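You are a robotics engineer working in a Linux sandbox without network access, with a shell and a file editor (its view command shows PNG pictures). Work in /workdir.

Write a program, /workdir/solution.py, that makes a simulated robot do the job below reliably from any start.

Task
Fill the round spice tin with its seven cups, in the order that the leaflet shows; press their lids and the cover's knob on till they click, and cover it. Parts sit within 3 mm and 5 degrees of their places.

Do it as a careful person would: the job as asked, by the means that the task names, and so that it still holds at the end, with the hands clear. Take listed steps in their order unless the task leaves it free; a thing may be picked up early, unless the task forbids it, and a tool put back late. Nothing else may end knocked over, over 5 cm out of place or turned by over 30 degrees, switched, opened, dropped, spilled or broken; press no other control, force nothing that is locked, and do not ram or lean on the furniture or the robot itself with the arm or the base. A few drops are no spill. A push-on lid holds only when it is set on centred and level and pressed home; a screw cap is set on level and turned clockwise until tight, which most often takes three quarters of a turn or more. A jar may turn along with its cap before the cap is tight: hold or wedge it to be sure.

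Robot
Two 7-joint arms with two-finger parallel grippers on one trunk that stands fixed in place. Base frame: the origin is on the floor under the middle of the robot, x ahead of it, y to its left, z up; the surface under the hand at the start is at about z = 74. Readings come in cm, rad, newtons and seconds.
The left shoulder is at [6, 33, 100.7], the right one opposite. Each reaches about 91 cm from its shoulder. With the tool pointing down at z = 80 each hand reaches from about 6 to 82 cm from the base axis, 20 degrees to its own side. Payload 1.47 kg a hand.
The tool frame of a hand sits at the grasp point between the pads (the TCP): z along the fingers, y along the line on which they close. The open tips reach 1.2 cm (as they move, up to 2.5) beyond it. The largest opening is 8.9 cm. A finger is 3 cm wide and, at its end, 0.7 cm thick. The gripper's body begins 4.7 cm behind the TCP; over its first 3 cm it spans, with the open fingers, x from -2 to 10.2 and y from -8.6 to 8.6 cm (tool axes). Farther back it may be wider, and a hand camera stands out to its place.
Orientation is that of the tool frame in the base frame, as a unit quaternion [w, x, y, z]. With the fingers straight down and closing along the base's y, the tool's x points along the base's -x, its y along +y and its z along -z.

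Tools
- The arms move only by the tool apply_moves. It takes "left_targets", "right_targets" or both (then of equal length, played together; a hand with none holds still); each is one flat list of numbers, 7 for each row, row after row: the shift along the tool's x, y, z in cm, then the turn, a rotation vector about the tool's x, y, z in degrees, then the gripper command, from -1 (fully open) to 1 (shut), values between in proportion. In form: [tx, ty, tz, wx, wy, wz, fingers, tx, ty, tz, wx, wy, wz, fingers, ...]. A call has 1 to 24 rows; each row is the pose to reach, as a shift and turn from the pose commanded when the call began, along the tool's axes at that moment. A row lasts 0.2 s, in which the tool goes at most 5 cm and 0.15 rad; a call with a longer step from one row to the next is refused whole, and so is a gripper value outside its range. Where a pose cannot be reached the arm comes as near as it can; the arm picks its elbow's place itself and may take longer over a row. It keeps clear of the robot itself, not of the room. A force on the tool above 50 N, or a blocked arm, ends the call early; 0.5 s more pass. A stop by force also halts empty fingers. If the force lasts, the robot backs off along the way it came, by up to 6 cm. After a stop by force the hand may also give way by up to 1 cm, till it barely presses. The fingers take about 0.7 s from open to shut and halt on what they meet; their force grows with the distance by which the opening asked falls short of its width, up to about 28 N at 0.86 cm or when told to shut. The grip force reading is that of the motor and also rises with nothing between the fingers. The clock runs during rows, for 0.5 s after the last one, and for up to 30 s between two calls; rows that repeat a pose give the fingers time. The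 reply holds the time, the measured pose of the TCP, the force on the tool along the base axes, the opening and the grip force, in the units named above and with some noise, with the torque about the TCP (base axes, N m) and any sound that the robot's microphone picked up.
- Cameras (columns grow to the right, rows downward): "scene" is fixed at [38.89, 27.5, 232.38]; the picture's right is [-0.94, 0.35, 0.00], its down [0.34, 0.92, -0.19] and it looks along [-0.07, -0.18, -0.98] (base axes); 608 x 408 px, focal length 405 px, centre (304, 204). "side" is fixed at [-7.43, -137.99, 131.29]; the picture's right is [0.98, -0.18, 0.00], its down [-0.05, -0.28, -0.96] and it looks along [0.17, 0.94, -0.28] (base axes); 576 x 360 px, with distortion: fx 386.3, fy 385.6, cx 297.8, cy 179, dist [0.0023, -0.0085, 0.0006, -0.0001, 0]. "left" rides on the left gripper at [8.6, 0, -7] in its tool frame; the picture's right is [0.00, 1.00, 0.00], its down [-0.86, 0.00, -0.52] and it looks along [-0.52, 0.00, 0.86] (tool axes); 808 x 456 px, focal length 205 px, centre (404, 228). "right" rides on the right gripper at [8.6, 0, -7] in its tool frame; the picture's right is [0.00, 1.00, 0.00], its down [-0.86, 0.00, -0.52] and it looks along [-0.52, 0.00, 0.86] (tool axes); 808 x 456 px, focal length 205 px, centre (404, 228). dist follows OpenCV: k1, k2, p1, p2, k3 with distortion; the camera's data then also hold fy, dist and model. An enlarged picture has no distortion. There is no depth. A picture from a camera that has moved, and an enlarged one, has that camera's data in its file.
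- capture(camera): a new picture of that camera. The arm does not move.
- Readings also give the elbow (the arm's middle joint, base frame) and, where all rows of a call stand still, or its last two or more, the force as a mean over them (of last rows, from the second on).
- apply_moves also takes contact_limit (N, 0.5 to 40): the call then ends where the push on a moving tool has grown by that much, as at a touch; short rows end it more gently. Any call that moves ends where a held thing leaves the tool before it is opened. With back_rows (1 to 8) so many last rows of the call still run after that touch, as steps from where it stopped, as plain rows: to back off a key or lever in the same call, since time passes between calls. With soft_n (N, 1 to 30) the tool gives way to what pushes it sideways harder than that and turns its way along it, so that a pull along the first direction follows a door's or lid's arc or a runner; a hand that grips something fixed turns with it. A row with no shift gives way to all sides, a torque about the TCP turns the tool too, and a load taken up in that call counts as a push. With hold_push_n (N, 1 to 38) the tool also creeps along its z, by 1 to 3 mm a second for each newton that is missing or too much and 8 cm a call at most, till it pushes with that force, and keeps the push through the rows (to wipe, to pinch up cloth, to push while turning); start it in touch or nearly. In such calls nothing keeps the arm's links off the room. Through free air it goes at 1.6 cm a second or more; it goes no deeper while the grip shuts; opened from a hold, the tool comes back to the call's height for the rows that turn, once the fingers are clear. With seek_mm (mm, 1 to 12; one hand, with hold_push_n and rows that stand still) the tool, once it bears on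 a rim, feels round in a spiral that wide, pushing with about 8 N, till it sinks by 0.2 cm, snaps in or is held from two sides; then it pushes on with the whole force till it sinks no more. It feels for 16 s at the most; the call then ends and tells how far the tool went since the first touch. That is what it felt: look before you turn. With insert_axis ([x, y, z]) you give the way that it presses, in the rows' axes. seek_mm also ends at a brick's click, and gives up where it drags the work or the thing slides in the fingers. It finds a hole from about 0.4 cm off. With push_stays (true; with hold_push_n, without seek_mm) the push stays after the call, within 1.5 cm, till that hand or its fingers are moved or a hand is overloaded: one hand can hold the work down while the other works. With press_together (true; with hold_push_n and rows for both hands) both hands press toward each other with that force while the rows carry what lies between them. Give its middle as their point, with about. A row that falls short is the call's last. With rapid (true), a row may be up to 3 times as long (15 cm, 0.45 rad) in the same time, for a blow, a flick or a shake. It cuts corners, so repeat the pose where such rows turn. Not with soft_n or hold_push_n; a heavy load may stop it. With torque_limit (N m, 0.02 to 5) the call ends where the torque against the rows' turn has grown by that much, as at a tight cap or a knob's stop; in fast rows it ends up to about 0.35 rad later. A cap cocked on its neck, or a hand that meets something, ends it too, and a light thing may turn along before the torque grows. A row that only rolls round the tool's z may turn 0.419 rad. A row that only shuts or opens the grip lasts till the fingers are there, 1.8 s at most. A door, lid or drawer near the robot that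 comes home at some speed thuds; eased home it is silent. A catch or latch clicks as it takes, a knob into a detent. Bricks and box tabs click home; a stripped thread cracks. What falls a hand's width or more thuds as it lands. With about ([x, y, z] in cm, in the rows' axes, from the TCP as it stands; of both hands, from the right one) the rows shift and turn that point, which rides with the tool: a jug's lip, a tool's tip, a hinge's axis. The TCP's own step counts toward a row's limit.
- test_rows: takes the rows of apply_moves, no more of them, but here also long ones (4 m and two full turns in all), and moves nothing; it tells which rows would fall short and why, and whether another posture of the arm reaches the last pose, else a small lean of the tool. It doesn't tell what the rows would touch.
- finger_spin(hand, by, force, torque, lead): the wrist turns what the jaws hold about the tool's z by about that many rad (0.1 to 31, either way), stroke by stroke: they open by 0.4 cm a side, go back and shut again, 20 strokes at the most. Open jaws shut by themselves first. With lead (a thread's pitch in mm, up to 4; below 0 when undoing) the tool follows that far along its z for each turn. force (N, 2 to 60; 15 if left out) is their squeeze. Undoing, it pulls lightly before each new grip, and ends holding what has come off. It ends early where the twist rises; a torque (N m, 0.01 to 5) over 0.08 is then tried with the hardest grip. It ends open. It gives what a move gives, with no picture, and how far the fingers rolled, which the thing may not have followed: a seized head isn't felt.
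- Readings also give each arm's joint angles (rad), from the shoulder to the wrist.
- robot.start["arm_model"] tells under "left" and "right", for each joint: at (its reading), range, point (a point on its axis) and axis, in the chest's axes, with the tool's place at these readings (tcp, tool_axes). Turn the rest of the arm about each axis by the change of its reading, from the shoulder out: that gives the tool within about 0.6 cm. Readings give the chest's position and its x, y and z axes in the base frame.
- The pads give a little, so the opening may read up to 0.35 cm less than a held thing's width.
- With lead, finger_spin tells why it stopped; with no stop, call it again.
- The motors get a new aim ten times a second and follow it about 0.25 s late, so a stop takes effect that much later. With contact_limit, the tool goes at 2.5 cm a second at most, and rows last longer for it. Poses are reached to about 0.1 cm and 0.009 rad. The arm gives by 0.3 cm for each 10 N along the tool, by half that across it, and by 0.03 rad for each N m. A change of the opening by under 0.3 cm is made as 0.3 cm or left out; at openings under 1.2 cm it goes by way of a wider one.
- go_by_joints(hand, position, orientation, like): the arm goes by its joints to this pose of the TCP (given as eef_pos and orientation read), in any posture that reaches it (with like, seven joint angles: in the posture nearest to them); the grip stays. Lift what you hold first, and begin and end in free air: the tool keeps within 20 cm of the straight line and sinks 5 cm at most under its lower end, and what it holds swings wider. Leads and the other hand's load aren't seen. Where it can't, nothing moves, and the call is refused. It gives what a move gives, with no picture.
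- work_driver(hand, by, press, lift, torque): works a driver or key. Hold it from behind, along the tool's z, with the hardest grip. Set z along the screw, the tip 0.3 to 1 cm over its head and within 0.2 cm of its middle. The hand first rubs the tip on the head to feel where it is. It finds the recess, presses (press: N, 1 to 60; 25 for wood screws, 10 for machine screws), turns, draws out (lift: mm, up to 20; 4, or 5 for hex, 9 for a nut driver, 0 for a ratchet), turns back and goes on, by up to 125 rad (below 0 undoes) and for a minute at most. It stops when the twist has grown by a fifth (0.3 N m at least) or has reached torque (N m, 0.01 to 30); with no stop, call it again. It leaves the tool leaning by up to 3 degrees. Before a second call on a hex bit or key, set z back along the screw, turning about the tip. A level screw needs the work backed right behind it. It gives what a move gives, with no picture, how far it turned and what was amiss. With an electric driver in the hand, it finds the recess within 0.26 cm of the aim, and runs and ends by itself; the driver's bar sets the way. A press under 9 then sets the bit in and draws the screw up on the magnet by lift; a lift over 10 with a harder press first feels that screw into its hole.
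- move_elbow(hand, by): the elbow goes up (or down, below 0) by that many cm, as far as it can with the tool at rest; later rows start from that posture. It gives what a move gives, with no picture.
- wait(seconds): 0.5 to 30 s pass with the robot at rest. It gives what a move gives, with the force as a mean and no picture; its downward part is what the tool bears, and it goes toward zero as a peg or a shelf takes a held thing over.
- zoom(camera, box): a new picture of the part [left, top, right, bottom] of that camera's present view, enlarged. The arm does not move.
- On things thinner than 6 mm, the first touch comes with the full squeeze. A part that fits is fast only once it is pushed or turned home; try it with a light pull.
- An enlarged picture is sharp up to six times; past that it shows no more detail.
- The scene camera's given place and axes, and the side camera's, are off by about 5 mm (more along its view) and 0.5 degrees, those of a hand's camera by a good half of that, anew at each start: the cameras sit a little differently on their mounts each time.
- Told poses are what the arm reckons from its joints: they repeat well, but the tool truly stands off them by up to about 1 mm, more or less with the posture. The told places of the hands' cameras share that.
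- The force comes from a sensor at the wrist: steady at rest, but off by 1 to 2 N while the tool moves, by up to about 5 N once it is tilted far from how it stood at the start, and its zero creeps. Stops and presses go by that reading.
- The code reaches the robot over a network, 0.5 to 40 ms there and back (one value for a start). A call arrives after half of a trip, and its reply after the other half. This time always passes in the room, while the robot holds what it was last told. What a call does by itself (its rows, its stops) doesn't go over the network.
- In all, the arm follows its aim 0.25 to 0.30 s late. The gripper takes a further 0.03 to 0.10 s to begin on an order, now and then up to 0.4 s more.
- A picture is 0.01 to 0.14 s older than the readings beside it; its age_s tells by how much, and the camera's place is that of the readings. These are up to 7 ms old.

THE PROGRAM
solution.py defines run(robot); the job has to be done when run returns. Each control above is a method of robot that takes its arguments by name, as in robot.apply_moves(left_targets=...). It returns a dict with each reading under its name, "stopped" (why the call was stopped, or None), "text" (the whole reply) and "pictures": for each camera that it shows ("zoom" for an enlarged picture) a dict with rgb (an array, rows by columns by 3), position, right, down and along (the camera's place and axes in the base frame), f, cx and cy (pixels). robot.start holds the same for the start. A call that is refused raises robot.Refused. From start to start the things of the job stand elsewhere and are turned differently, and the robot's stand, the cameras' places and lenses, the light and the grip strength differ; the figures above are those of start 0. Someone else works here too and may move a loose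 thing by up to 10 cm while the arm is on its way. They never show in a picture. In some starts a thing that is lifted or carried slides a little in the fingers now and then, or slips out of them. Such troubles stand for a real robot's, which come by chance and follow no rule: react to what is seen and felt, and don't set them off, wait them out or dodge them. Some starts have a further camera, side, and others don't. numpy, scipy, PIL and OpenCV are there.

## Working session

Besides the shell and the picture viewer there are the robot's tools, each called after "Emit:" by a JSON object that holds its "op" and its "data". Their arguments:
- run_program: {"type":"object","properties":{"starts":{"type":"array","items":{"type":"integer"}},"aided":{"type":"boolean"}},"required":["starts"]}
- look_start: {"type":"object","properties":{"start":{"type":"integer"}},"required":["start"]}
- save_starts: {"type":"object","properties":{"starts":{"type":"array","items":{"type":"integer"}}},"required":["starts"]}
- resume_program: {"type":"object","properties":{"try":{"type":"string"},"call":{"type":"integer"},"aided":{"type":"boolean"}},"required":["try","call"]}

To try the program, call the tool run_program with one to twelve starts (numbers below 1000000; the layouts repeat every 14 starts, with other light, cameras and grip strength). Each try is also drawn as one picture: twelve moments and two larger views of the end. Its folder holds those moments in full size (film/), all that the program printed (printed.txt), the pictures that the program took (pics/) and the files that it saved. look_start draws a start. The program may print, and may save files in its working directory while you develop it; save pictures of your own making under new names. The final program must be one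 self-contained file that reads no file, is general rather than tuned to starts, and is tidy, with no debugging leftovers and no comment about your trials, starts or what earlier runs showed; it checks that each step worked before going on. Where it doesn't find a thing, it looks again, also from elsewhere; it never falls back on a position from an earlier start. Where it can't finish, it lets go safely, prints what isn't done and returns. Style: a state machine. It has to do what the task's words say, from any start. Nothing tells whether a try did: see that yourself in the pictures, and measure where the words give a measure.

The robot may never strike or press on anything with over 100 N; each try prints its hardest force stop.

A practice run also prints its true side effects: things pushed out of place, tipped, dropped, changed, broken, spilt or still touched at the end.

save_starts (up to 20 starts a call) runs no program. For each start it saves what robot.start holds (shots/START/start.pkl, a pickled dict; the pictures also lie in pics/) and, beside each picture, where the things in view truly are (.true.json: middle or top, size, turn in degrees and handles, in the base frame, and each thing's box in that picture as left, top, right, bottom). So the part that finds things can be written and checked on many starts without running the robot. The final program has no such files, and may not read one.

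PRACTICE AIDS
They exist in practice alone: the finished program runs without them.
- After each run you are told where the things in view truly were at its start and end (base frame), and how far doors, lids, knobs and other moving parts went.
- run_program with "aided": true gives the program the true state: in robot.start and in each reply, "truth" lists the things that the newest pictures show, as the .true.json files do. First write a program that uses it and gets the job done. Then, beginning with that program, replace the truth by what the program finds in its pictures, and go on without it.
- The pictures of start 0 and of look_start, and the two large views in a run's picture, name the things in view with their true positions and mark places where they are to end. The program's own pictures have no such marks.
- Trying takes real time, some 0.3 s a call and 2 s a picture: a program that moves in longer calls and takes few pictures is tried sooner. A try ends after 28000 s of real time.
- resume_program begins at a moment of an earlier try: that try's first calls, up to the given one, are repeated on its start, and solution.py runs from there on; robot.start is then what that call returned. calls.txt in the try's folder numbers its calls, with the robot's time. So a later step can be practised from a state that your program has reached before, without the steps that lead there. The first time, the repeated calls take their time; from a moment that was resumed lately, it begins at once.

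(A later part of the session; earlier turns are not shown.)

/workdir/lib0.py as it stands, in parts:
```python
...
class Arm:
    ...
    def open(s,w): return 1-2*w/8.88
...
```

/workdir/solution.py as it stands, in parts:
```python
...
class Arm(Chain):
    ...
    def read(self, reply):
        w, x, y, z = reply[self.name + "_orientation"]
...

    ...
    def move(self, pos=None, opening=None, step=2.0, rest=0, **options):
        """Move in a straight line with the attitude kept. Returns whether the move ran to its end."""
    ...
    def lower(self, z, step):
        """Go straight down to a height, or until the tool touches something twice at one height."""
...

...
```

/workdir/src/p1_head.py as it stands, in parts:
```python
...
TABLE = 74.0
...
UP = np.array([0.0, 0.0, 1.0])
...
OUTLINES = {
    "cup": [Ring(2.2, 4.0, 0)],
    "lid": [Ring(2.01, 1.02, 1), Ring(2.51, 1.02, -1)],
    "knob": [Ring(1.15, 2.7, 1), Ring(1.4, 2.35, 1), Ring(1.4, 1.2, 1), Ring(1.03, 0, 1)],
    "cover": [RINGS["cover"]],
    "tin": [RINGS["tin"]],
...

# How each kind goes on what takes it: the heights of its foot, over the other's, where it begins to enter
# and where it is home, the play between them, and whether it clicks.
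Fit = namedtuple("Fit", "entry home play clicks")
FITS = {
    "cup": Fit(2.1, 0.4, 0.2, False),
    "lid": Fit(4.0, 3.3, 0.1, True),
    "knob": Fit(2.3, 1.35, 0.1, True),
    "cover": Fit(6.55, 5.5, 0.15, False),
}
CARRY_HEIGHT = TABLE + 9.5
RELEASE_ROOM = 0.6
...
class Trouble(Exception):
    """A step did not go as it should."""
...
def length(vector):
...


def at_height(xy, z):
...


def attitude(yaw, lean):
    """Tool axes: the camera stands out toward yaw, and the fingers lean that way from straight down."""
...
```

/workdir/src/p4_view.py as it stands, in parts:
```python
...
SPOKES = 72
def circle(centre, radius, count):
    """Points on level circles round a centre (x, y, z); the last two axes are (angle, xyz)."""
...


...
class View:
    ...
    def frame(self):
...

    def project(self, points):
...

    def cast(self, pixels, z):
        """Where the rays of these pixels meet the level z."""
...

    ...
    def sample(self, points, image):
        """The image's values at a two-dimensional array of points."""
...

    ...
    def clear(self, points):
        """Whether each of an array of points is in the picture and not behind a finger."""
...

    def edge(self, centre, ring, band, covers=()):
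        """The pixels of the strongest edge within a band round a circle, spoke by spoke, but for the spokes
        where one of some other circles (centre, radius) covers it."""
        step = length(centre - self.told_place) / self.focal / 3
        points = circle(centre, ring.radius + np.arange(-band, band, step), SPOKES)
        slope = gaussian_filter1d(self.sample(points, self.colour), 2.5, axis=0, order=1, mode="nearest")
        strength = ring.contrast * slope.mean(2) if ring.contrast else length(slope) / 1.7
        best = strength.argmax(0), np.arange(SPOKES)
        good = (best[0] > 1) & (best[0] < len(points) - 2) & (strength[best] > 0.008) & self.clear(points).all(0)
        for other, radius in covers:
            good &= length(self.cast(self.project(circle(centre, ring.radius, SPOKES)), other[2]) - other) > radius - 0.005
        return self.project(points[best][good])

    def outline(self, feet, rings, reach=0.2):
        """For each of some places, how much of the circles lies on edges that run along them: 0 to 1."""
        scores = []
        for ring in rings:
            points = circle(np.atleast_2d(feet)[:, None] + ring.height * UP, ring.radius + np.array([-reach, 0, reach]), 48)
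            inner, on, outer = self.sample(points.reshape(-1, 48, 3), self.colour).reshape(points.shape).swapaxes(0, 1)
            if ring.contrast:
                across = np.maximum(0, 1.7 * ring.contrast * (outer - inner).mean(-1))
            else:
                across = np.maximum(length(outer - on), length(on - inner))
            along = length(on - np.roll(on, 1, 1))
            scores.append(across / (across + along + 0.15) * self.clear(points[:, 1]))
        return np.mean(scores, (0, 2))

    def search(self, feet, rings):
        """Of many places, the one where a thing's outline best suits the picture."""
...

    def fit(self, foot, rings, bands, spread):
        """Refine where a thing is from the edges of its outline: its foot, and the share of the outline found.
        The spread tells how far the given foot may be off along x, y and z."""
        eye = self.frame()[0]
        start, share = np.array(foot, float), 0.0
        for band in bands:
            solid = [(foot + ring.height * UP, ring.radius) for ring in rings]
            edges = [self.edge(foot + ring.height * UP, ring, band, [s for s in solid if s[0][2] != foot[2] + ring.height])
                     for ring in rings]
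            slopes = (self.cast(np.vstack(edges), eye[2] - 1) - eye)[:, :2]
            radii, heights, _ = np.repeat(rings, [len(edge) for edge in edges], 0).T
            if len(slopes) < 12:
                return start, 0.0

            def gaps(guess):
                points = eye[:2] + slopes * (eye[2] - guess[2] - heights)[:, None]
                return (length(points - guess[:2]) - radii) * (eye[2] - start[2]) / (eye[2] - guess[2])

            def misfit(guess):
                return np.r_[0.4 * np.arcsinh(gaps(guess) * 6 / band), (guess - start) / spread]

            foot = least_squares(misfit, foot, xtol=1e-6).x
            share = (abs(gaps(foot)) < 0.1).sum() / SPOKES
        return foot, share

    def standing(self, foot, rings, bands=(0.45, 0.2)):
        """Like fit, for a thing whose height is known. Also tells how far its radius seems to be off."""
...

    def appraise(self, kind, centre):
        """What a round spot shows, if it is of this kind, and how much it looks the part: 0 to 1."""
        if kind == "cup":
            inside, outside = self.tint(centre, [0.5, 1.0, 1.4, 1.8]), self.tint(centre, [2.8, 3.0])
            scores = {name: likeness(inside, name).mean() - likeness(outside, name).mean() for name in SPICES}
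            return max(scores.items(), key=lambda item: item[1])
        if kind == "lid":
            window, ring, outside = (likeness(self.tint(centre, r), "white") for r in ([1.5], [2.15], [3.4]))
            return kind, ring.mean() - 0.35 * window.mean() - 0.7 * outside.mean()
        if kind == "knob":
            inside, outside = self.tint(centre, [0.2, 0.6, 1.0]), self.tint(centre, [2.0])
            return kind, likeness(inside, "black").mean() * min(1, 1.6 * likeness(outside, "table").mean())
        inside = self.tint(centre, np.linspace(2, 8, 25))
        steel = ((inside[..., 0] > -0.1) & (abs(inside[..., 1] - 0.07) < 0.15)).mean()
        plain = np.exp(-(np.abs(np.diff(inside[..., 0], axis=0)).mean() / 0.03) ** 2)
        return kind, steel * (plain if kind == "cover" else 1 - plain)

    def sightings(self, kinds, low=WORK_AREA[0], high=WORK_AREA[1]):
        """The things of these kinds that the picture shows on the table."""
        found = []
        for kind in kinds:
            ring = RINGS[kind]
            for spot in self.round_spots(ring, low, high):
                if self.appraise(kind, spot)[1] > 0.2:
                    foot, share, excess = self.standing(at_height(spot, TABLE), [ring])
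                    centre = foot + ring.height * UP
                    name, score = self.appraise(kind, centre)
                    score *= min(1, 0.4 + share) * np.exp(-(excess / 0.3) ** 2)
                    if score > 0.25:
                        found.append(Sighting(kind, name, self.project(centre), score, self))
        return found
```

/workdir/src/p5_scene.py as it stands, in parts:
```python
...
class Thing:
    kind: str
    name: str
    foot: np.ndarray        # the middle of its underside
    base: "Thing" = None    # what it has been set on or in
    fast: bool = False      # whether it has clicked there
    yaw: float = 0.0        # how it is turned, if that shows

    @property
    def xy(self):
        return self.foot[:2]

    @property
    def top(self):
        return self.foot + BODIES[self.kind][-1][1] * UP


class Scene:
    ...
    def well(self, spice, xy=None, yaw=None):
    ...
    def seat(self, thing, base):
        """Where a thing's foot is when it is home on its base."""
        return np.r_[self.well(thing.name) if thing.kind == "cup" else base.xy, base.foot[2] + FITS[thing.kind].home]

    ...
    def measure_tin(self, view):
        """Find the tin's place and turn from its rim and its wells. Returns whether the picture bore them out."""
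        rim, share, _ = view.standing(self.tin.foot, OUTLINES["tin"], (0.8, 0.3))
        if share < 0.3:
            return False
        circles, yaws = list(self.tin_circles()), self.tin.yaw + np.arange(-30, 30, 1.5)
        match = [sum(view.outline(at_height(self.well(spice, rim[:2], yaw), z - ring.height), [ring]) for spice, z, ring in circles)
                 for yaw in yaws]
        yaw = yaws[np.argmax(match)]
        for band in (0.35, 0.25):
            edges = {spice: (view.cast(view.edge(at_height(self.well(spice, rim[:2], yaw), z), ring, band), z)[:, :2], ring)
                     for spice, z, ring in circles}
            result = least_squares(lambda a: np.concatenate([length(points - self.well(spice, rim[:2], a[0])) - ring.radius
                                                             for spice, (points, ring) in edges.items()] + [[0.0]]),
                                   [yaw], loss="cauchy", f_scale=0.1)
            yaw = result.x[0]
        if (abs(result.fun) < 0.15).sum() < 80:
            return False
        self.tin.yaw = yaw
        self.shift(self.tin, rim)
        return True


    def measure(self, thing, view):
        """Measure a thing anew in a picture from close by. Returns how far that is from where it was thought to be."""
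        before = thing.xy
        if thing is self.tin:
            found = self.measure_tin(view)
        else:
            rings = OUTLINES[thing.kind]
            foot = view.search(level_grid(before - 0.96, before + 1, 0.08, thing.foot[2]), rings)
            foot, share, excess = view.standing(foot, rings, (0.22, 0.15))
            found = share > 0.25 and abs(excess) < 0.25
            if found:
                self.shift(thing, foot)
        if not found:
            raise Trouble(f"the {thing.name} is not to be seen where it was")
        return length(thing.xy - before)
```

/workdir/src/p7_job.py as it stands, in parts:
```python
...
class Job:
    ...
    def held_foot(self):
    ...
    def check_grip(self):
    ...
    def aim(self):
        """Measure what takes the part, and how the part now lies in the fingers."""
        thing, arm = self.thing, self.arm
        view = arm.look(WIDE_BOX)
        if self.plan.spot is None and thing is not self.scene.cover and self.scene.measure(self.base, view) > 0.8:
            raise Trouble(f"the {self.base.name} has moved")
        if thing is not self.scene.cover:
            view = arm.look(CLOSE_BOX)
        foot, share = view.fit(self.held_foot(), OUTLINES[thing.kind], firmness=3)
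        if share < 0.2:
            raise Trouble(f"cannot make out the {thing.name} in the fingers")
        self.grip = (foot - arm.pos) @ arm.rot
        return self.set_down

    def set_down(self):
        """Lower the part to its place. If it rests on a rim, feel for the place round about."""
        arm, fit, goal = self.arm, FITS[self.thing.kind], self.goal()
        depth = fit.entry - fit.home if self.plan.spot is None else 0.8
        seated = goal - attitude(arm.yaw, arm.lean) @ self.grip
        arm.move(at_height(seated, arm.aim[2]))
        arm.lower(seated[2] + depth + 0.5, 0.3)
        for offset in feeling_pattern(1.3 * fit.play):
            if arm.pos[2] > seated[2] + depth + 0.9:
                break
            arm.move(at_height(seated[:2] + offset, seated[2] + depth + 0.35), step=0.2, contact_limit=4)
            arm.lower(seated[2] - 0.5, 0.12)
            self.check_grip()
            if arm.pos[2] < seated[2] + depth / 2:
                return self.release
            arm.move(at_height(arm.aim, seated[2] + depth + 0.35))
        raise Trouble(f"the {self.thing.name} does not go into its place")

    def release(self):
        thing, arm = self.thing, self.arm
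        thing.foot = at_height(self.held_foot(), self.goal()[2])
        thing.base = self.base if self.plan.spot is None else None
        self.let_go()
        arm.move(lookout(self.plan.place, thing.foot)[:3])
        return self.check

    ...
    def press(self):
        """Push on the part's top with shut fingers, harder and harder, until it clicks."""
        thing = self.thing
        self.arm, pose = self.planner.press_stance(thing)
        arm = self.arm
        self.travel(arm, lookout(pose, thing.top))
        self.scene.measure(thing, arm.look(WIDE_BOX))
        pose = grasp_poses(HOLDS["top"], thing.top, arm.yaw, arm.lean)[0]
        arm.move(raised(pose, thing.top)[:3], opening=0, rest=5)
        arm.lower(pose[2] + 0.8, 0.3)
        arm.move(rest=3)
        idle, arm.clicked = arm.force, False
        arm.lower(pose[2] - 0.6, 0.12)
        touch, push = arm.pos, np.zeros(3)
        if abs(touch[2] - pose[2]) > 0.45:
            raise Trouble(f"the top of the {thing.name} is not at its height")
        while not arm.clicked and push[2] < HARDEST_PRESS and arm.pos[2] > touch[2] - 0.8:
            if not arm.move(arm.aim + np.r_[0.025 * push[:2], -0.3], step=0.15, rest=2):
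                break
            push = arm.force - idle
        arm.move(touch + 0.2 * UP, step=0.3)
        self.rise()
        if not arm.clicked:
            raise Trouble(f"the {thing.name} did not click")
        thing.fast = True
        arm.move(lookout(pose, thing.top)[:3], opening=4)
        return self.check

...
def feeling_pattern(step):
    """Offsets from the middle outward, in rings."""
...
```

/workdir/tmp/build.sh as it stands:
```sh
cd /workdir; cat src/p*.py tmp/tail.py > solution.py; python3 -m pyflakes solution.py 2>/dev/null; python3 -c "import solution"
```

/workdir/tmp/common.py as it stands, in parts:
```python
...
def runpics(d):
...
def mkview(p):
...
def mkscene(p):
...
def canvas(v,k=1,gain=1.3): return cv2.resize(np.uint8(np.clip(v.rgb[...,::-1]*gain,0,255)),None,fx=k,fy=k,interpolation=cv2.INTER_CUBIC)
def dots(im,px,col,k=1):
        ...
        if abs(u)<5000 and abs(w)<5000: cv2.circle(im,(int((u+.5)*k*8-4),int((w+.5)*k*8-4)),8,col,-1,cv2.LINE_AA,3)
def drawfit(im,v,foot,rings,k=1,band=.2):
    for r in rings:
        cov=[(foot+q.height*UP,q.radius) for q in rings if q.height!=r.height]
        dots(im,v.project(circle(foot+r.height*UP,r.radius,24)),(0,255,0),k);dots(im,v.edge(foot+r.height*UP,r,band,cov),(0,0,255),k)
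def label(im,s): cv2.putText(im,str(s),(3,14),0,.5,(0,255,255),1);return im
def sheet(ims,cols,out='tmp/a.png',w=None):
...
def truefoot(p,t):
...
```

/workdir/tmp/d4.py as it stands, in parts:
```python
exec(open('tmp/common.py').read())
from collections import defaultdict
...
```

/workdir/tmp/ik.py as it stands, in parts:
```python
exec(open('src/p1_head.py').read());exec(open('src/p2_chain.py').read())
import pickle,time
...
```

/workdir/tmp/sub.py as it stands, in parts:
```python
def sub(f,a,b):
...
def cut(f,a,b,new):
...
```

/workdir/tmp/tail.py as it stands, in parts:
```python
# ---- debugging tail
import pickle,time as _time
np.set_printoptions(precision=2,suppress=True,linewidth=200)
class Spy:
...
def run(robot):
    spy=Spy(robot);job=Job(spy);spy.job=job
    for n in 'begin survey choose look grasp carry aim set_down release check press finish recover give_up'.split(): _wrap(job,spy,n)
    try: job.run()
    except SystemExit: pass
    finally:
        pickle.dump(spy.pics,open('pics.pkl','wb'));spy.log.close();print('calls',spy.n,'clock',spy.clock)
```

```bash
cd /workdir; python3 - <<'E'
exec(open('/workdir/tmp/sub.py').read())
cut('p4_view.py','    def fit(self','    def appraise','''    def fit(self, foot, rings, bands, spread=(2, 2, 0.001, 0.15), swell=0.0):
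        """Refine where a thing is from the edges of its outline. Its swell is by what share it looks too large;
        the spread tells how far x, y, z and swell may be off. Returns foot, swell and the share of the outline found."""
        eye, start = self.frame()[0], np.r_[foot, swell]
        guess, share = start, 0.0
        for band in bands:
            sized = [ring._replace(radius=ring.radius * (1 + guess[3])) for ring in rings]
            edges = [self.edge(guess[:3], ring, band, sized) for ring in sized]
            if sum(map(len, edges)) < 12:
                return start[:3], swell, 0.0
            slopes = (self.cast(np.vstack(edges), eye[2] - 1) - eye)[:, :2]
            radii, heights, _ = np.repeat(rings, [len(edge) for edge in edges], 0).T

            def gaps(values):
                points = eye[:2] + slopes * (eye[2] - values[2] - heights)[:, None]
                return length(points - values[:2]) - radii * (1 + values[3])

            guess = least_squares(lambda v: np.r_[0.4 * np.arcsinh(gaps(v) * 6 / band), (v - start) / spread], guess, xtol=1e-6).x
            share = (abs(gaps(guess)) < 0.1).sum() / SPOKES
        return guess[:3], guess[3], share

''')
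cut('p4_view.py','    def edge(self','    def outline','''    def edge(self, foot, ring, band, others=()):
        """The pixels of the strongest edge within a band round a thing's ring, spoke by spoke, but for the spokes
        where that falls within one of its other rings."""
        centre = foot + ring.height * UP
        step = length(centre - self.told_place) / self.focal / 3
        points = circle(centre, ring.radius + np.arange(-band, band, step), SPOKES)
        slope = gaussian_filter1d(self.sample(points, self.colour), 2.5, axis=0, order=1, mode="nearest")
        strength = ring.contrast * slope.mean(2) if ring.contrast else length(slope) / 1.7
        best = strength.argmax(0), np.arange(SPOKES)
        good = (best[0] > 1) & (best[0] < len(points) - 2) & (strength[best] > 0.008) & self.clear(points).all(0)
        for radius, height, _ in others:
            if height != ring.height:
                seen = self.cast(self.project(circle(centre, ring.radius, SPOKES)), foot[2] + height)
                good &= length((seen - foot)[:, :2]) > radius
        return self.project(points[best][good])

''')
sub('p4_view.py','''                    foot, share, excess = self.standing(at_height(spot, TABLE), [ring])
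''','''                    foot, swell, share = self.fit(at_height(spot, TABLE), [ring], (0.45, 0.2))
''')
sub('p4_view.py','np.exp(-(excess / 0.3) ** 2)','np.exp(-(swell * ring.radius / 0.3) ** 2)')
sub('p5_scene.py','rim, share, _ = view.standing(self.tin.foot, OUTLINES["tin"], (0.8, 0.3))','rim, _, share = view.fit(self.tin.foot, OUTLINES["tin"], (0.8, 0.3))')
sub('p5_scene.py','view.edge(at_height(self.well(spice, rim[:2], yaw), z), ring, band), z)[:, :2], ring)','view.edge(at_height(self.well(spice, rim[:2], yaw), z - ring.height), ring, band), z)[:, :2], ring)')
sub('p5_scene.py','''            foot, share, excess = view.standing(foot, rings, (0.22, 0.15))
            found = share > 0.25 and abs(excess) < 0.25
''','''            foot, thing.swell, share = view.fit(foot, rings, (0.22, 0.15))
            found = share > 0.25 and abs(thing.swell) * rings[0].radius < 0.25
''')
sub('p5_scene.py','''if that shows
''','''if that shows
    swell: float = 0.0      # by what share it last looked too large
''')
sub('p5_scene.py','''        return True


    def measure(''','''        return True

    def measure(''')
cut('p7_job.py','''        foot, share = view.fit(self.held_foot()''','''        if share < 0.2''','''        rings = OUTLINES[thing.kind]
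        foot = view.search(self.held_foot() - np.outer(np.arange(-0.2, 1.6, 0.05), UP), rings)
        foot, _, share = view.fit(foot, rings, (0.22, 0.15), (0.07, 0.07, 0.5, 0.025), thing.swell)
''')
cut('p7_job.py','''        depth = fit.entry''','''    def release''','''        depth = fit.entry - fit.rest if self.plan.spot is None else 0.8
        seated = goal - attitude(arm.yaw, arm.lean) @ self.grip
        hover, highest = seated[2] + depth + 0.4, -np.inf
        arm.move(at_height(seated, arm.aim[2]))
        arm.lower(hover + 0.1, 0.3)
        for offset in feeling_pattern(1.3 * fit.play):
            if arm.pos[2] > hover + 0.5:
                break
            arm.move(at_height(seated[:2] + offset, hover), step=0.2, contact_limit=4)
            arm.lower(seated[2] - 0.5, 0.1)
            self.check_grip()
            if arm.pos[2] < max(seated[2] + 0.4 * depth, highest - 0.6 * depth):
                return self.release
            highest = max(highest, arm.pos[2])
            arm.move(at_height(arm.aim, hover))
        raise Trouble(f"the {self.thing.name} does not go into its place")

''')
cut('p1_head.py','# How each kind goes on','CARRY_HEIGHT','''# How each kind goes on what takes it: the heights of its foot, over the other's, where it begins to enter
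# and where it comes to rest, the play between them, and how much farther it goes as it clicks.
Fit = namedtuple("Fit", "entry rest play click")
FITS = {
    "cup": Fit(2.1, 0.4, 0.2, 0.0),
    "lid": Fit(4.0, 3.45, 0.1, 0.15),
    "knob": Fit(2.3, 1.4, 0.1, 0.05),
    "cover": Fit(6.55, 5.5, 0.15, 0.0),
}
''')
sub('p5_scene.py','''        """Where a thing's foot is when it is home on its base."""
        return np.r_[self.well(thing.name) if thing.kind == "cup" else base.xy, base.foot[2] + FITS[thing.kind].home]''','''        """Where a thing's foot is when it is on its base."""
        return np.r_[self.well(thing.name) if thing.kind == "cup" else base.xy, base.foot[2] + FITS[thing.kind].rest]''')
s=open('src/p7_job.py').read().replace('.clicks','.click');open('src/p7_job.py','w').write(s)
sub('p7_job.py','''        thing.fast = True
''','''        thing.fast, thing.foot = True, thing.foot - FITS[thing.kind].click * UP
''')
s=open('tmp/common.py').read()
i=s.index('def drawfit');j=s.index('def label')
s=s[:i]+'''def drawfit(im,v,foot,rings,k=1,band=.2):
    for r in rings:
        dots(im,v.project(circle(foot+r.height*UP,r.radius,24)),(0,255,0),k);dots(im,v.edge(foot,r,band,rings),(0,0,255),k)
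'''+s[j:]
open('tmp/common.py','w').write(s)
s=open('tmp/tail.py').read()
s=s.replace('''    try: job.run()''','''    if SKIP:
        ch=job.choose
        def choose():
            sc=job.scene;t=sc.things;keep=[(x,x.base,x.fast) for x in t[:14]]
            for x in t[:14]:
                if x.kind in SKIP: x.base,x.fast=x,True
            tr=job.planner.transfer
            def transfer(*a):
                for x,b,f in keep: x.base,x.fast=b,f
                return tr(*a)
            job.planner.transfer=transfer
            try: return ch()
            finally:
                job.planner.transfer=tr
                for x,b,f in keep: x.base,x.fast=b,f
        job.choose=choose
    try: job.run()''')
s=s.replace("import pickle,time as _time","import pickle,time as _time\nSKIP=()")
open('tmp/tail.py','w').write(s)
open('tmp/build.sh','w').write('''cd /workdir; cat src/p*.py tmp/tail.py | sed "s/^SKIP=()/SKIP=($1)/" > solution.py; python3 -m pyflakes solution.py 2>/dev/null | head; python3 -c "import ast;ast.parse(open('solution.py').read())"\n''')
E
cat > tmp/e6.py <<'E'
exec(open('tmp/common.py').read())
ims=[];E=[];kind=sys.argv[2]
for dd in sorted(glob.glob('runs/'+sys.argv[1])):
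    P=runpics(dd[5:]);print(dd)
    for i,p in enumerate(P[:-1]):
        if p['state']=='aim' and p['box'][1]==0 and p['things'][p['thing']][0]==kind and P[i-1]['state']=='grasp' and P[i+1]['state']=='aim':
            g=P[i-1];vg=mkview(g);sg=mkscene(g);t=sg.things[g['thing']];sg.measure(t,vg)
            told=p['grip']+(np.r_[t.xy-mkscene(p).things[p['thing']].xy,0]@g['rot'])*[1,0,1]
            v=mkview(p);sc=mkscene(p);b=sc.things[p['base']];held=p['pos']+p['rot']@told
            sc.measure(b,v);v2=mkview(P[i+1]);rings=OUTLINES[kind]
            f=v2.search(held - np.outer(np.arange(-0.2, 1.6, 0.05), UP), rings)
            f,sw,sh=v2.fit(f, rings, (0.22, 0.15), (0.07, 0.07, 0.5, 0.025), t.swell)
            tb=truefoot(p,b);eb=0 if tb is None else b.foot-tb;eh=f-truefoot(p,Thing(kind,t.name,held))
            e=(eb-eh)@attitude(p['yaw'],0);E.append(e)
            print('  ',p['call'],t.name[:4],p['arm'][0],p['lean'],'err',e,'slide',f-held,np.array([t.swell*10,sw*10,sh]))
print(np.mean(E,0),np.std(E,0))
E
python3 tmp/e6.py '013*' lid | tail -12;python3 tmp/e6.py '013*' cup; cat tmp/d4.py
```

```text
   731 lid l 12.0 err [ 0.09 -0.06  0.09] slide [0.01 0.03 0.04] [0.06 0.08 0.88]
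   875 lid l 12.0 err [0.15 0.   0.06] slide [0.02 0.03 0.01] [0.06 0.14 0.88]
   1016 lid l 12.0 err [0.12 0.02 0.09] slide [0.02 0.05 0.01] [0.07 0.09 0.86]
runs/013_start9
   423 lid l 6.0 err [-0.02  0.04  0.02] slide [ 0.   -0.01 -0.  ] [-0.03 -0.    1.07]
   568 lid l 6.0 err [ 0.03 -0.03  0.06] slide [-0.01 -0.04  0.03] [-0.02 -0.01  0.97]
   714 lid l 6.0 err [-0.05 -0.05  0.05] slide [-0.   -0.02  0.05] [-0.02 -0.02  0.94]
   854 lid r 12.0 err [0.04 0.02 0.01] slide [ 0.    0.01 -0.01] [0.05 0.09 0.82]
   949 lid l 6.0 err [-0.03  0.11 -0.01] slide [0.01 0.01 0.01] [-0.02 -0.02  0.96]
   987 lid l 0.0 err [-0.02 -0.04  0.14] slide [ 0.   -0.    0.11] [-0.02 -0.07  0.89]
   1134 lid l 0.0 err [ 0.05 -0.13 -0.01] slide [0.01 0.01 0.  ] [-0.    0.01  1.01]
[0.01 0.   0.05] [0.07 0.06 0.06]
runs/013_start0
   55 turm l 0.0 err [ 0.02 -0.    0.13] slide [-0.03 -0.05 -0.16] [0.11 0.01 0.6 ]
   77 must l 0.0 err [ 0.05  0.03 -0.03] slide [ 0.    0.01 -0.08] [-0.12 -0.06  0.68]
   99 urad l 6.0 err [ 0.16  0.01 -0.09] slide [-0.03 -0.02 -0.08] [0.51 0.41 0.56]
   128 chil r 6.0 err [ 0.04 -0.04 -0.05] slide [-0.    0.   -0.07] [-0.18 -0.15  0.68]
   169 cumi r 0.0 err [ 0.07  0.08 -0.07] slide [-0.    0.04 -0.04] [-0.14 -0.05  0.67]
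   212 card l 0.0 err [0.04 0.03 0.1 ] slide [0.04 0.05 0.07] [-0.11 -0.14  0.62]
exec(open('tmp/common.py').read())
from collections import defaultdict
WANT=[*SPICES,*['lid']*7,'knob','cover','tin']
res=defaultdict(list)
for st in range(14):
    arms,views=load(st);views=views[:10];tabletint(arms,views);t=time.time()
    S=[s for v in views for s in v.sightings(RINGS)]
    G=choose(S,WANT,1.6,1.0);calibrate(list(arms.values()),[g for g in G if g[0].kind in('cup','lid')])
    G=choose(S,WANT,.5,1.0);r=calibrate(list(arms.values()),[g for g in G if g[0].kind in('cup','lid')])
    E=[]
    for g in G:
        for s in g:
            d=s.xy-middle(g);u=middle(g)-s.view.told_place[:2];h=s.view.told_place[2]-75;res[s.kind].append([length(d),d@u/h,(u@u)/h/h])
        if g[0].kind=='tin':continue
        E.append(min((middle(g)-c[:2] for n,c in TRUTH[st] if tname(n)==g[0].name),key=length))
    E=np.array(E);cov=np.linalg.inv(r.jac.T@r.jac)
    nxt=[(round(sc,2),m[0].name) for sc,m in group(S,.5) if all(length(middle(m)-middle(g))>4 for g in G)][:2]
    print(st,len(G),'min',min((round(sum(s.score for s in g[:3]),2),g[0].name,len(g)) for g in G),nxt,'bias',E.mean(0),'max',length(E).max().round(2),'L',arms['left'].mount_error*[1,1,1,57,57,57],'R',arms['right'].mount_error*[1,1,1,57,57,57],round(time.time()-t,1))
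    pickle.dump({n:a.mount_error for n,a in arms.items()},open(f'data/cal{st}.pkl','wb'))
    pickle.dump([(g[0].kind,g[0].name,middle(g)) for g in G],open(f'data/things{st}.pkl','wb'))
print(np.sqrt(np.diag(cov))*np.tile(MOUNT_SPREAD*[1,1,1,57,57,57],2))
for k,a in res.items(): a=np.array(a);print(k,np.percentile(a[:,0],[50,90,99]),'dz',(a[:,1].sum()/a[:,2].sum()).round(3))Traceback (most recent call last):
  File "/workdir/tmp/e6.py", line 10, in <module>
    sc.measure(b,v);v2=mkview(P[i+1]);rings=OUTLINES[kind]
    ~~~~~~~~~~^^^^^
  File "/workdir/src/p5_scene.py", line 196, in measure
    raise Trouble(f"the {thing.name} is not to be seen where it was")
Trouble: the tin is not to be seen where it was
```

```bash
cd /workdir; cat > tmp/e7.py <<'E'
exec(open('tmp/common.py').read())
ims=[]
for dd in sorted(glob.glob('runs/'+sys.argv[1])):
    P=runpics(dd[5:]);print(dd)
    for i,p in enumerate(P[:-1]):
        if p['state']=='aim' and p['box'][1]==0 and p['things'][p['thing']][0]=='cup':
            v=mkview(p);sc=mkscene(p);t=sc.tin;r=v.fit(t.foot,OUTLINES['tin'],(.8,.3));old=t.foot;y=t.yaw;ok=sc.measure_tin(v)
            print('  ',p['call'],ok,r[0]-old,round(r[1]*9.65,2),round(r[2],2),round(t.yaw-y,1))
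            if not ok or r[2]<.5:
                im=canvas(v);drawfit(im,v,r[0],OUTLINES['tin'],band=.3);ims.append(label(im,p['call']))
sheet(ims[:4],2)
E
python3 tmp/e7.py '013*' | paste - - | cut -c1-130
```

```text
runs/013_start0	   55 True [-0.05  0.1   0.  ] 0.11 0.72 -0.6
   77 True [-0.   -0.12  0.  ] 0.14 0.72 0.5	   99 True [0.14 0.19 0.  ] 0.09 0.69 0.8
   128 True [ 0.03 -0.18  0.  ] 0.06 0.58 -0.1	   169 True [-0.04  0.06  0.  ] 0.07 0.51 -0.0
   212 True [0.05 0.12 0.  ] 0.07 0.54 0.2	   252 False [0. 0. 0.] 0.0 0.0 0.0
   278 True [-0.01 -0.05  0.  ] 0.09 0.56 0.1	runs/013_start3
   52 True [-0.22 -0.    0.  ] 0.04 0.75 -0.5	   79 True [ 0.08 -0.    0.  ] 0.13 0.72 0.1
   123 True [-0.06  0.01  0.  ] 0.07 0.81 0.7	   151 True [0.2  0.12 0.  ] 0.15 0.74 0.4
   242 True [-0.2   0.01  0.  ] 0.01 0.56 0.2	   280 True [-0.   -0.02  0.  ] 0.03 0.53 0.2
   315 True [ 0.   -0.02  0.  ] 0.09 0.81 -0.1	runs/013_start5
   51 True [-0.05 -0.07  0.  ] 0.1 0.82 -0.3	   144 True [-0.15 -0.01  0.  ] 0.16 0.72 0.2
   181 True [0.07 0.16 0.  ] 0.16 0.72 1.2	   233 False [0. 0. 0.] 0.0 0.0 0.0
   256 True [ 0.05 -0.18  0.  ] 0.08 0.6 -0.7	   341 True [ 0.05 -0.    0.  ] 0.1 0.58 0.1
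   385 True [-0.11  0.06  0.  ] 0.06 0.57 0.3	   419 True [ 0.04 -0.02  0.  ] 0.11 0.58 0.0
runs/013_start9	   55 True [-0.1  -0.02  0.  ] 0.09 0.76 -0.1
   76 True [ 0.04 -0.01  0.  ] 0.1 0.81 -0.0	   150 True [-0.05  0.12  0.  ] 0.09 0.83 0.7
   178 True [ 0.03 -0.12  0.  ] 0.14 0.58 0.0	   274 True [ 0.02 -0.07  0.  ] 0.09 0.6 0.1
   347 True [-0.05 -0.04  0.  ] 0.1 0.58 -0.0	   389 True [0.03 0.08 0.  ] 0.07 0.58 0.1
```

View /workdir/tmp/a.png

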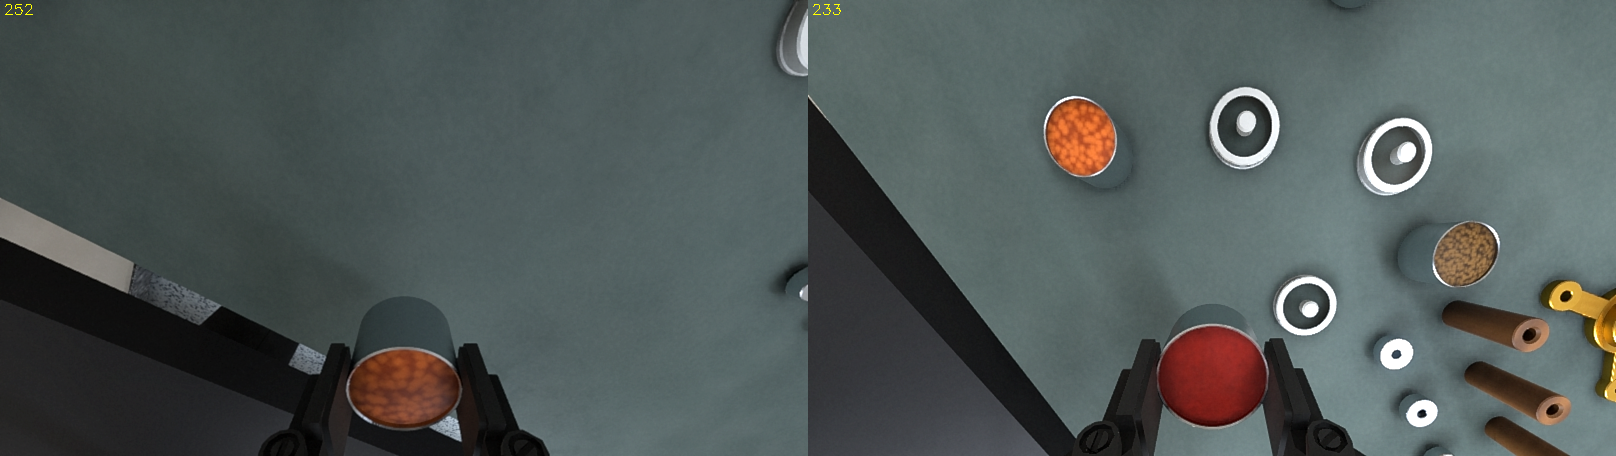

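```bash
cd /workdir; sed -i 's/            sc.measure(b,v);v2=/            (b.kind=="tin" or sc.measure(b,v));v2=/' tmp/e6.py; python3 tmp/e6.py '013*' cup | grep -v runs | awk 'NR%2' | cut -c1-110; cp data/cal0.pkl /tmp/; python3 tmp/d4.py | cut -c1-120; sh tmp/build.sh '"cup","lid"'
```

```text
   55 turm l 0.0 err [ 0.02 -0.    0.13] slide [-0.03 -0.05 -0.16] [0.11 0.01 0.6 ]
   99 urad l 6.0 err [ 0.16  0.01 -0.09] slide [-0.03 -0.02 -0.08] [0.51 0.41 0.56]
   169 cumi r 0.0 err [ 0.07  0.08 -0.07] slide [-0.    0.04 -0.04] [-0.14 -0.05  0.67]
   252 maso r 0.0 err [-0.02  0.03  0.11] slide [-0.02  0.04  0.17] [0.01 0.11 0.49]
   52 turm r 6.0 err [-0.06  0.09 -0.02] slide [-0.02  0.02  0.02] [-0.14 -0.18  0.54]
   123 urad r 0.0 err [-0.06 -0.04  0.08] slide [-0.01 -0.    0.03] [0.22 0.17 0.64]
   242 cumi r 0.0 err [ 0.1   0.06 -0.08] slide [-0.    0.02 -0.03] [-0.06 -0.03  0.64]
   315 maso r 0.0 err [-0.03  0.05 -0.07] slide [ 0.01 -0.02 -0.03] [ 0.16 -0.09  0.62]
   144 must l 0.0 err [0.06 0.11 0.04] slide [-0.02  0.04  0.02] [-0.07 -0.05  0.68]
   233 chil r 18.0 err [ 0.01  0.03 -0.17] slide [-0.03  0.02 -0.1 ] [-0.06 -0.01  0.67]
   341 cumi r 0.0 err [-0.04  0.1   0.06] slide [-0.02  0.07 -0.  ] [-0.09 -0.07  0.68]
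   419 maso l 0.0 err [ 0.14 -0.01  0.02] slide [-0.03  0.01  0.05] [ 0.09 -0.07  0.56]
   76 must l 0.0 err [-0.06  0.12 -0.02] slide [-0.01  0.02  0.01] [-0.23 -0.24  0.68]
   178 chil r 0.0 err [ 0.   -0.07 -0.01] slide [0.04 0.   0.03] [-0.17 -0.04  0.68]
   347 card r 6.0 err [-0.03 -0.    0.15] slide [-0.04 -0.04  0.1 ] [-0.03 -0.12  0.56]
[0.04 0.04 0.01] [0.08 0.05 0.08]
0 17 min (np.float64(2.23), 'cover', 4) [(np.float64(0.54), 'tin'), (np.float64(0.46), 'tin')] bias [-0.07  0.02] max 0.
1 17 min (np.float64(2.55), 'chilli', 5) [(np.float64(0.49), 'tin'), (np.float64(0.44), 'urad')] bias [-0.08  0.02] max 
2 17 min (np.float64(2.16), 'mustard', 4) [(np.float64(0.55), 'tin'), (np.float64(0.53), 'knob')] bias [-0.05 -0.1 ] max
3 17 min (np.float64(2.19), 'tin', 8) [(np.float64(0.52), 'tin'), (np.float64(0.49), 'tin')] bias [-0.09  0.07] max 0.24
4 17 min (np.float64(1.71), 'mustard', 4) [(np.float64(0.76), 'urad'), (np.float64(0.63), 'urad')] bias [-0.07  0.1 ] ma
5 17 min (np.float64(2.12), 'mustard', 5) [(np.float64(0.54), 'tin'), (np.float64(0.51), 'tin')] bias [-0.07  0.13] max 
6 17 min (np.float64(1.25), 'cover', 2) [(np.float64(1.32), 'knob'), (np.float64(0.57), 'knob')] bias [-0.11 -0.04] max 
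7 17 min (np.float64(1.99), 'mustard', 5) [(np.float64(0.67), 'knob'), (np.float64(0.47), 'urad')] bias [-0.09  0.15] ma
8 17 min (np.float64(2.18), 'tin', 8) [(np.float64(0.49), 'tin'), (np.float64(0.47), 'urad')] bias [-0.04  0.07] max 0.2
9 17 min (np.float64(2.09), 'mustard', 4) [(np.float64(0.55), 'urad'), (np.float64(0.42), 'urad')] bias [ 0.06 -0.01] ma
10 17 min (np.float64(2.26), 'mustard', 5) [(np.float64(0.52), 'tin'), (np.float64(0.48), 'knob')] bias [-0.03  0.11] ma
11 17 min (np.float64(2.25), 'mustard', 5) [(np.float64(0.75), 'knob'), (np.float64(0.55), 'tin')] bias [ 0.01 -0.03] ma
12 17 min (np.float64(2.11), 'mustard', 4) [(np.float64(0.64), 'knob'), (np.float64(0.6), 'urad')] bias [-0.03  0.02] ma
13 17 min (np.float64(1.77), 'lid', 2) [(np.float64(1.07), 'tin'), (np.float64(0.55), 'tin')] bias [ 0.08 -0.1 ] max 0.4
[0.05 0.07 0.03 0.09 0.05 0.04 0.07 0.07 0.04 0.1  0.07 0.05]
lid [0.04 0.09 0.18] dz 0.03
cup [0.07 0.15 0.22] dz -0.045
knob [0.08 0.18 0.24] dz -0.076
tin [0.04 0.1  0.21] dz 0.012
cover [0.14 0.29 0.35] dz -0.028
```

Emit:
{"op": "run_program", "data": {"starts": [0,3], "aided": true}}

```text
start 0: the program ran to its end; ended at 171 s after 113 calls; force stops 0; side effects: none; picture: runs/014_start0/film.png
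truly, at the start (base frame, cm): turmeric cup middle [49.8, 9.3, 76.0], turned 69.0 degrees; chilli powder cup middle [79.5, -31.6, 76.0], turned 130.0 degrees; urad dal cup middle [47.4, -14.9, 76.0], turned -18.0 degrees; mustard seed cup middle [48.1, -7.6, 76.0], turned 92.0 degrees; masoor dal cup middle [61.7, -30.0, 76.0], turned 100.0 degrees; cardamom cup middle [34.7, -10.8, 76.0], turned -34.0 degrees; cumin cup middle [48.3, 0.2, 76.0], turned 101.0 degrees; big steel cover middle [71.0, 25.7, 75.2], turned 87.0 degrees; window cup lid middle [53.9, 17.6, 75.0], turned -72.0 degrees; window cup lid middle [41.6, 15.5, 75.0], turned 76.0 degrees; window cup lid middle [53.8, 30.5, 75.0], turned 179.0 degrees; window cup lid middle [91.5, -23.9, 75.0], turned -48.0 degrees; window cup lid middle [63.1, -22.3, 75.0], turned -81.0 degrees; window cup lid middle [71.2, -23.0, 75.0], turned -25.0 degrees; window cup lid middle [62.6, -11.9, 75.0], turned -179.0 degrees; black cover knob middle [76.0, -16.4, 75.4], turned -174.0 degrees
truly, at the end (base frame, cm): turmeric cup middle [49.8, 9.3, 76.0], turned 69.0 degrees; chilli powder cup middle [79.5, -31.6, 76.0], turned 130.0 degrees; urad dal cup middle [47.4, -14.9, 76.0], turned -18.0 degrees; mustard seed cup middle [48.1, -7.6, 76.0], turned 92.0 degrees; masoor dal cup middle [61.7, -30.0, 76.0], turned 100.0 degrees; cardamom cup middle [34.7, -10.8, 76.0], turned -34.0 degrees; cumin cup middle [48.3, 0.2, 76.0], turned 101.0 degrees; big steel cover middle [65.1, 2.3, 80.8], turned 66.0 degrees; window cup lid middle [53.9, 17.6, 75.0], turned -72.0 degrees; window cup lid middle [41.6, 15.5, 75.0], turned 76.0 degrees; window cup lid middle [53.8, 30.5, 75.0], turned 179.0 degrees; window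 cup lid middle [91.5, -23.9, 75.0], turned -48.0 degrees; window cup lid middle [63.1, -22.3, 75.0], turned -81.0 degrees; window cup lid middle [71.2, -23.0, 75.0], turned -25.0 degrees; window cup lid middle [62.6, -11.9, 75.0], turned -179.0 degrees; black cover knob middle [65.1, 2.3, 82.3], turned 150.0 degrees
Not done: turmeric, mustard, urad, chilli, cumin, cardamom, masoor, lid, lid, lid, lid, lid, lid, lid.
calls 113 clock 170.5

start 3: the program ran to its end; ended at 169 s after 111 calls; force stops 0; side effects: none; picture: runs/014_start3/film.png
truly, at the start (base frame, cm): turmeric cup middle [78.1, -28.3, 76.0], turned -154.0 degrees; chilli powder cup middle [62.4, -8.1, 76.0], turned 109.0 degrees; urad dal cup middle [49.5, -20.4, 76.0], turned -18.0 degrees; mustard seed cup middle [38.1, 9.8, 76.0], turned -6.0 degrees; masoor dal cup middle [50.9, -27.7, 76.0], turned -88.0 degrees; cardamom cup middle [65.2, -28.2, 76.0], turned 77.0 degrees; cumin cup middle [37.1, -26.8, 76.0], turned -112.0 degrees; big steel cover middle [64.4, 30.3, 75.2], turned 90.0 degrees; window cup lid middle [49.2, 26.2, 75.0], turned 112.0 degrees; window cup lid middle [36.2, 22.8, 75.0], turned 180.0 degrees; window cup lid middle [32.3, 31.9, 75.0], turned -89.0 degrees; window cup lid middle [42.9, -8.3, 75.0], turned 150.0 degrees; window cup lid middle [51.6, -11.3, 75.0], turned -78.0 degrees; window cup lid middle [71.5, -8.8, 75.0], turned 66.0 degrees; window cup lid middle [68.8, -20.9, 75.0], turned -177.0 degrees; black cover knob middle [43.4, -34.6, 75.4], turned -126.0 degrees
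truly, at the end (base frame, cm): turmeric cup middle [78.1, -28.3, 76.0], turned -154.0 degrees; chilli powder cup middle [62.4, -8.1, 76.0], turned 109.0 degrees; urad dal cup middle [49.5, -20.4, 76.0], turned -18.0 degrees; mustard seed cup middle [38.1, 9.8, 76.0], turned -6.0 degrees; masoor dal cup middle [50.9, -27.7, 76.0], turned -88.0 degrees; cardamom cup middle [65.2, -28.2, 76.0], turned 77.0 degrees; cumin cup middle [37.1, -26.8, 76.0], turned -112.0 degrees; big steel cover middle [58.5, 6.6, 80.8], turned 66.0 degrees; window cup lid middle [49.2, 26.2, 75.0], turned 112.0 degrees; window cup lid middle [36.2, 22.8, 75.0], turned 180.0 degrees; window cup lid middle [32.3, 31.9, 75.0], turned -89.0 degrees; window cup lid middle [42.9, -8.3, 75.0], turned 150.0 degrees; window cup lid middle [51.6, -11.3, 75.0], turned -78.0 degrees; window cup lid middle [71.5, -8.8, 75.0], turned 66.0 degrees; window cup lid middle [68.8, -20.9, 75.0], turned -177.0 degrees; black cover knob middle [58.5, 6.6, 82.3], turned -120.0 degrees
Not done: turmeric, mustard, urad, chilli, cumin, cardamom, masoor, lid, lid, lid, lid, lid, lid, lid.
calls 111 clock 169.5
```

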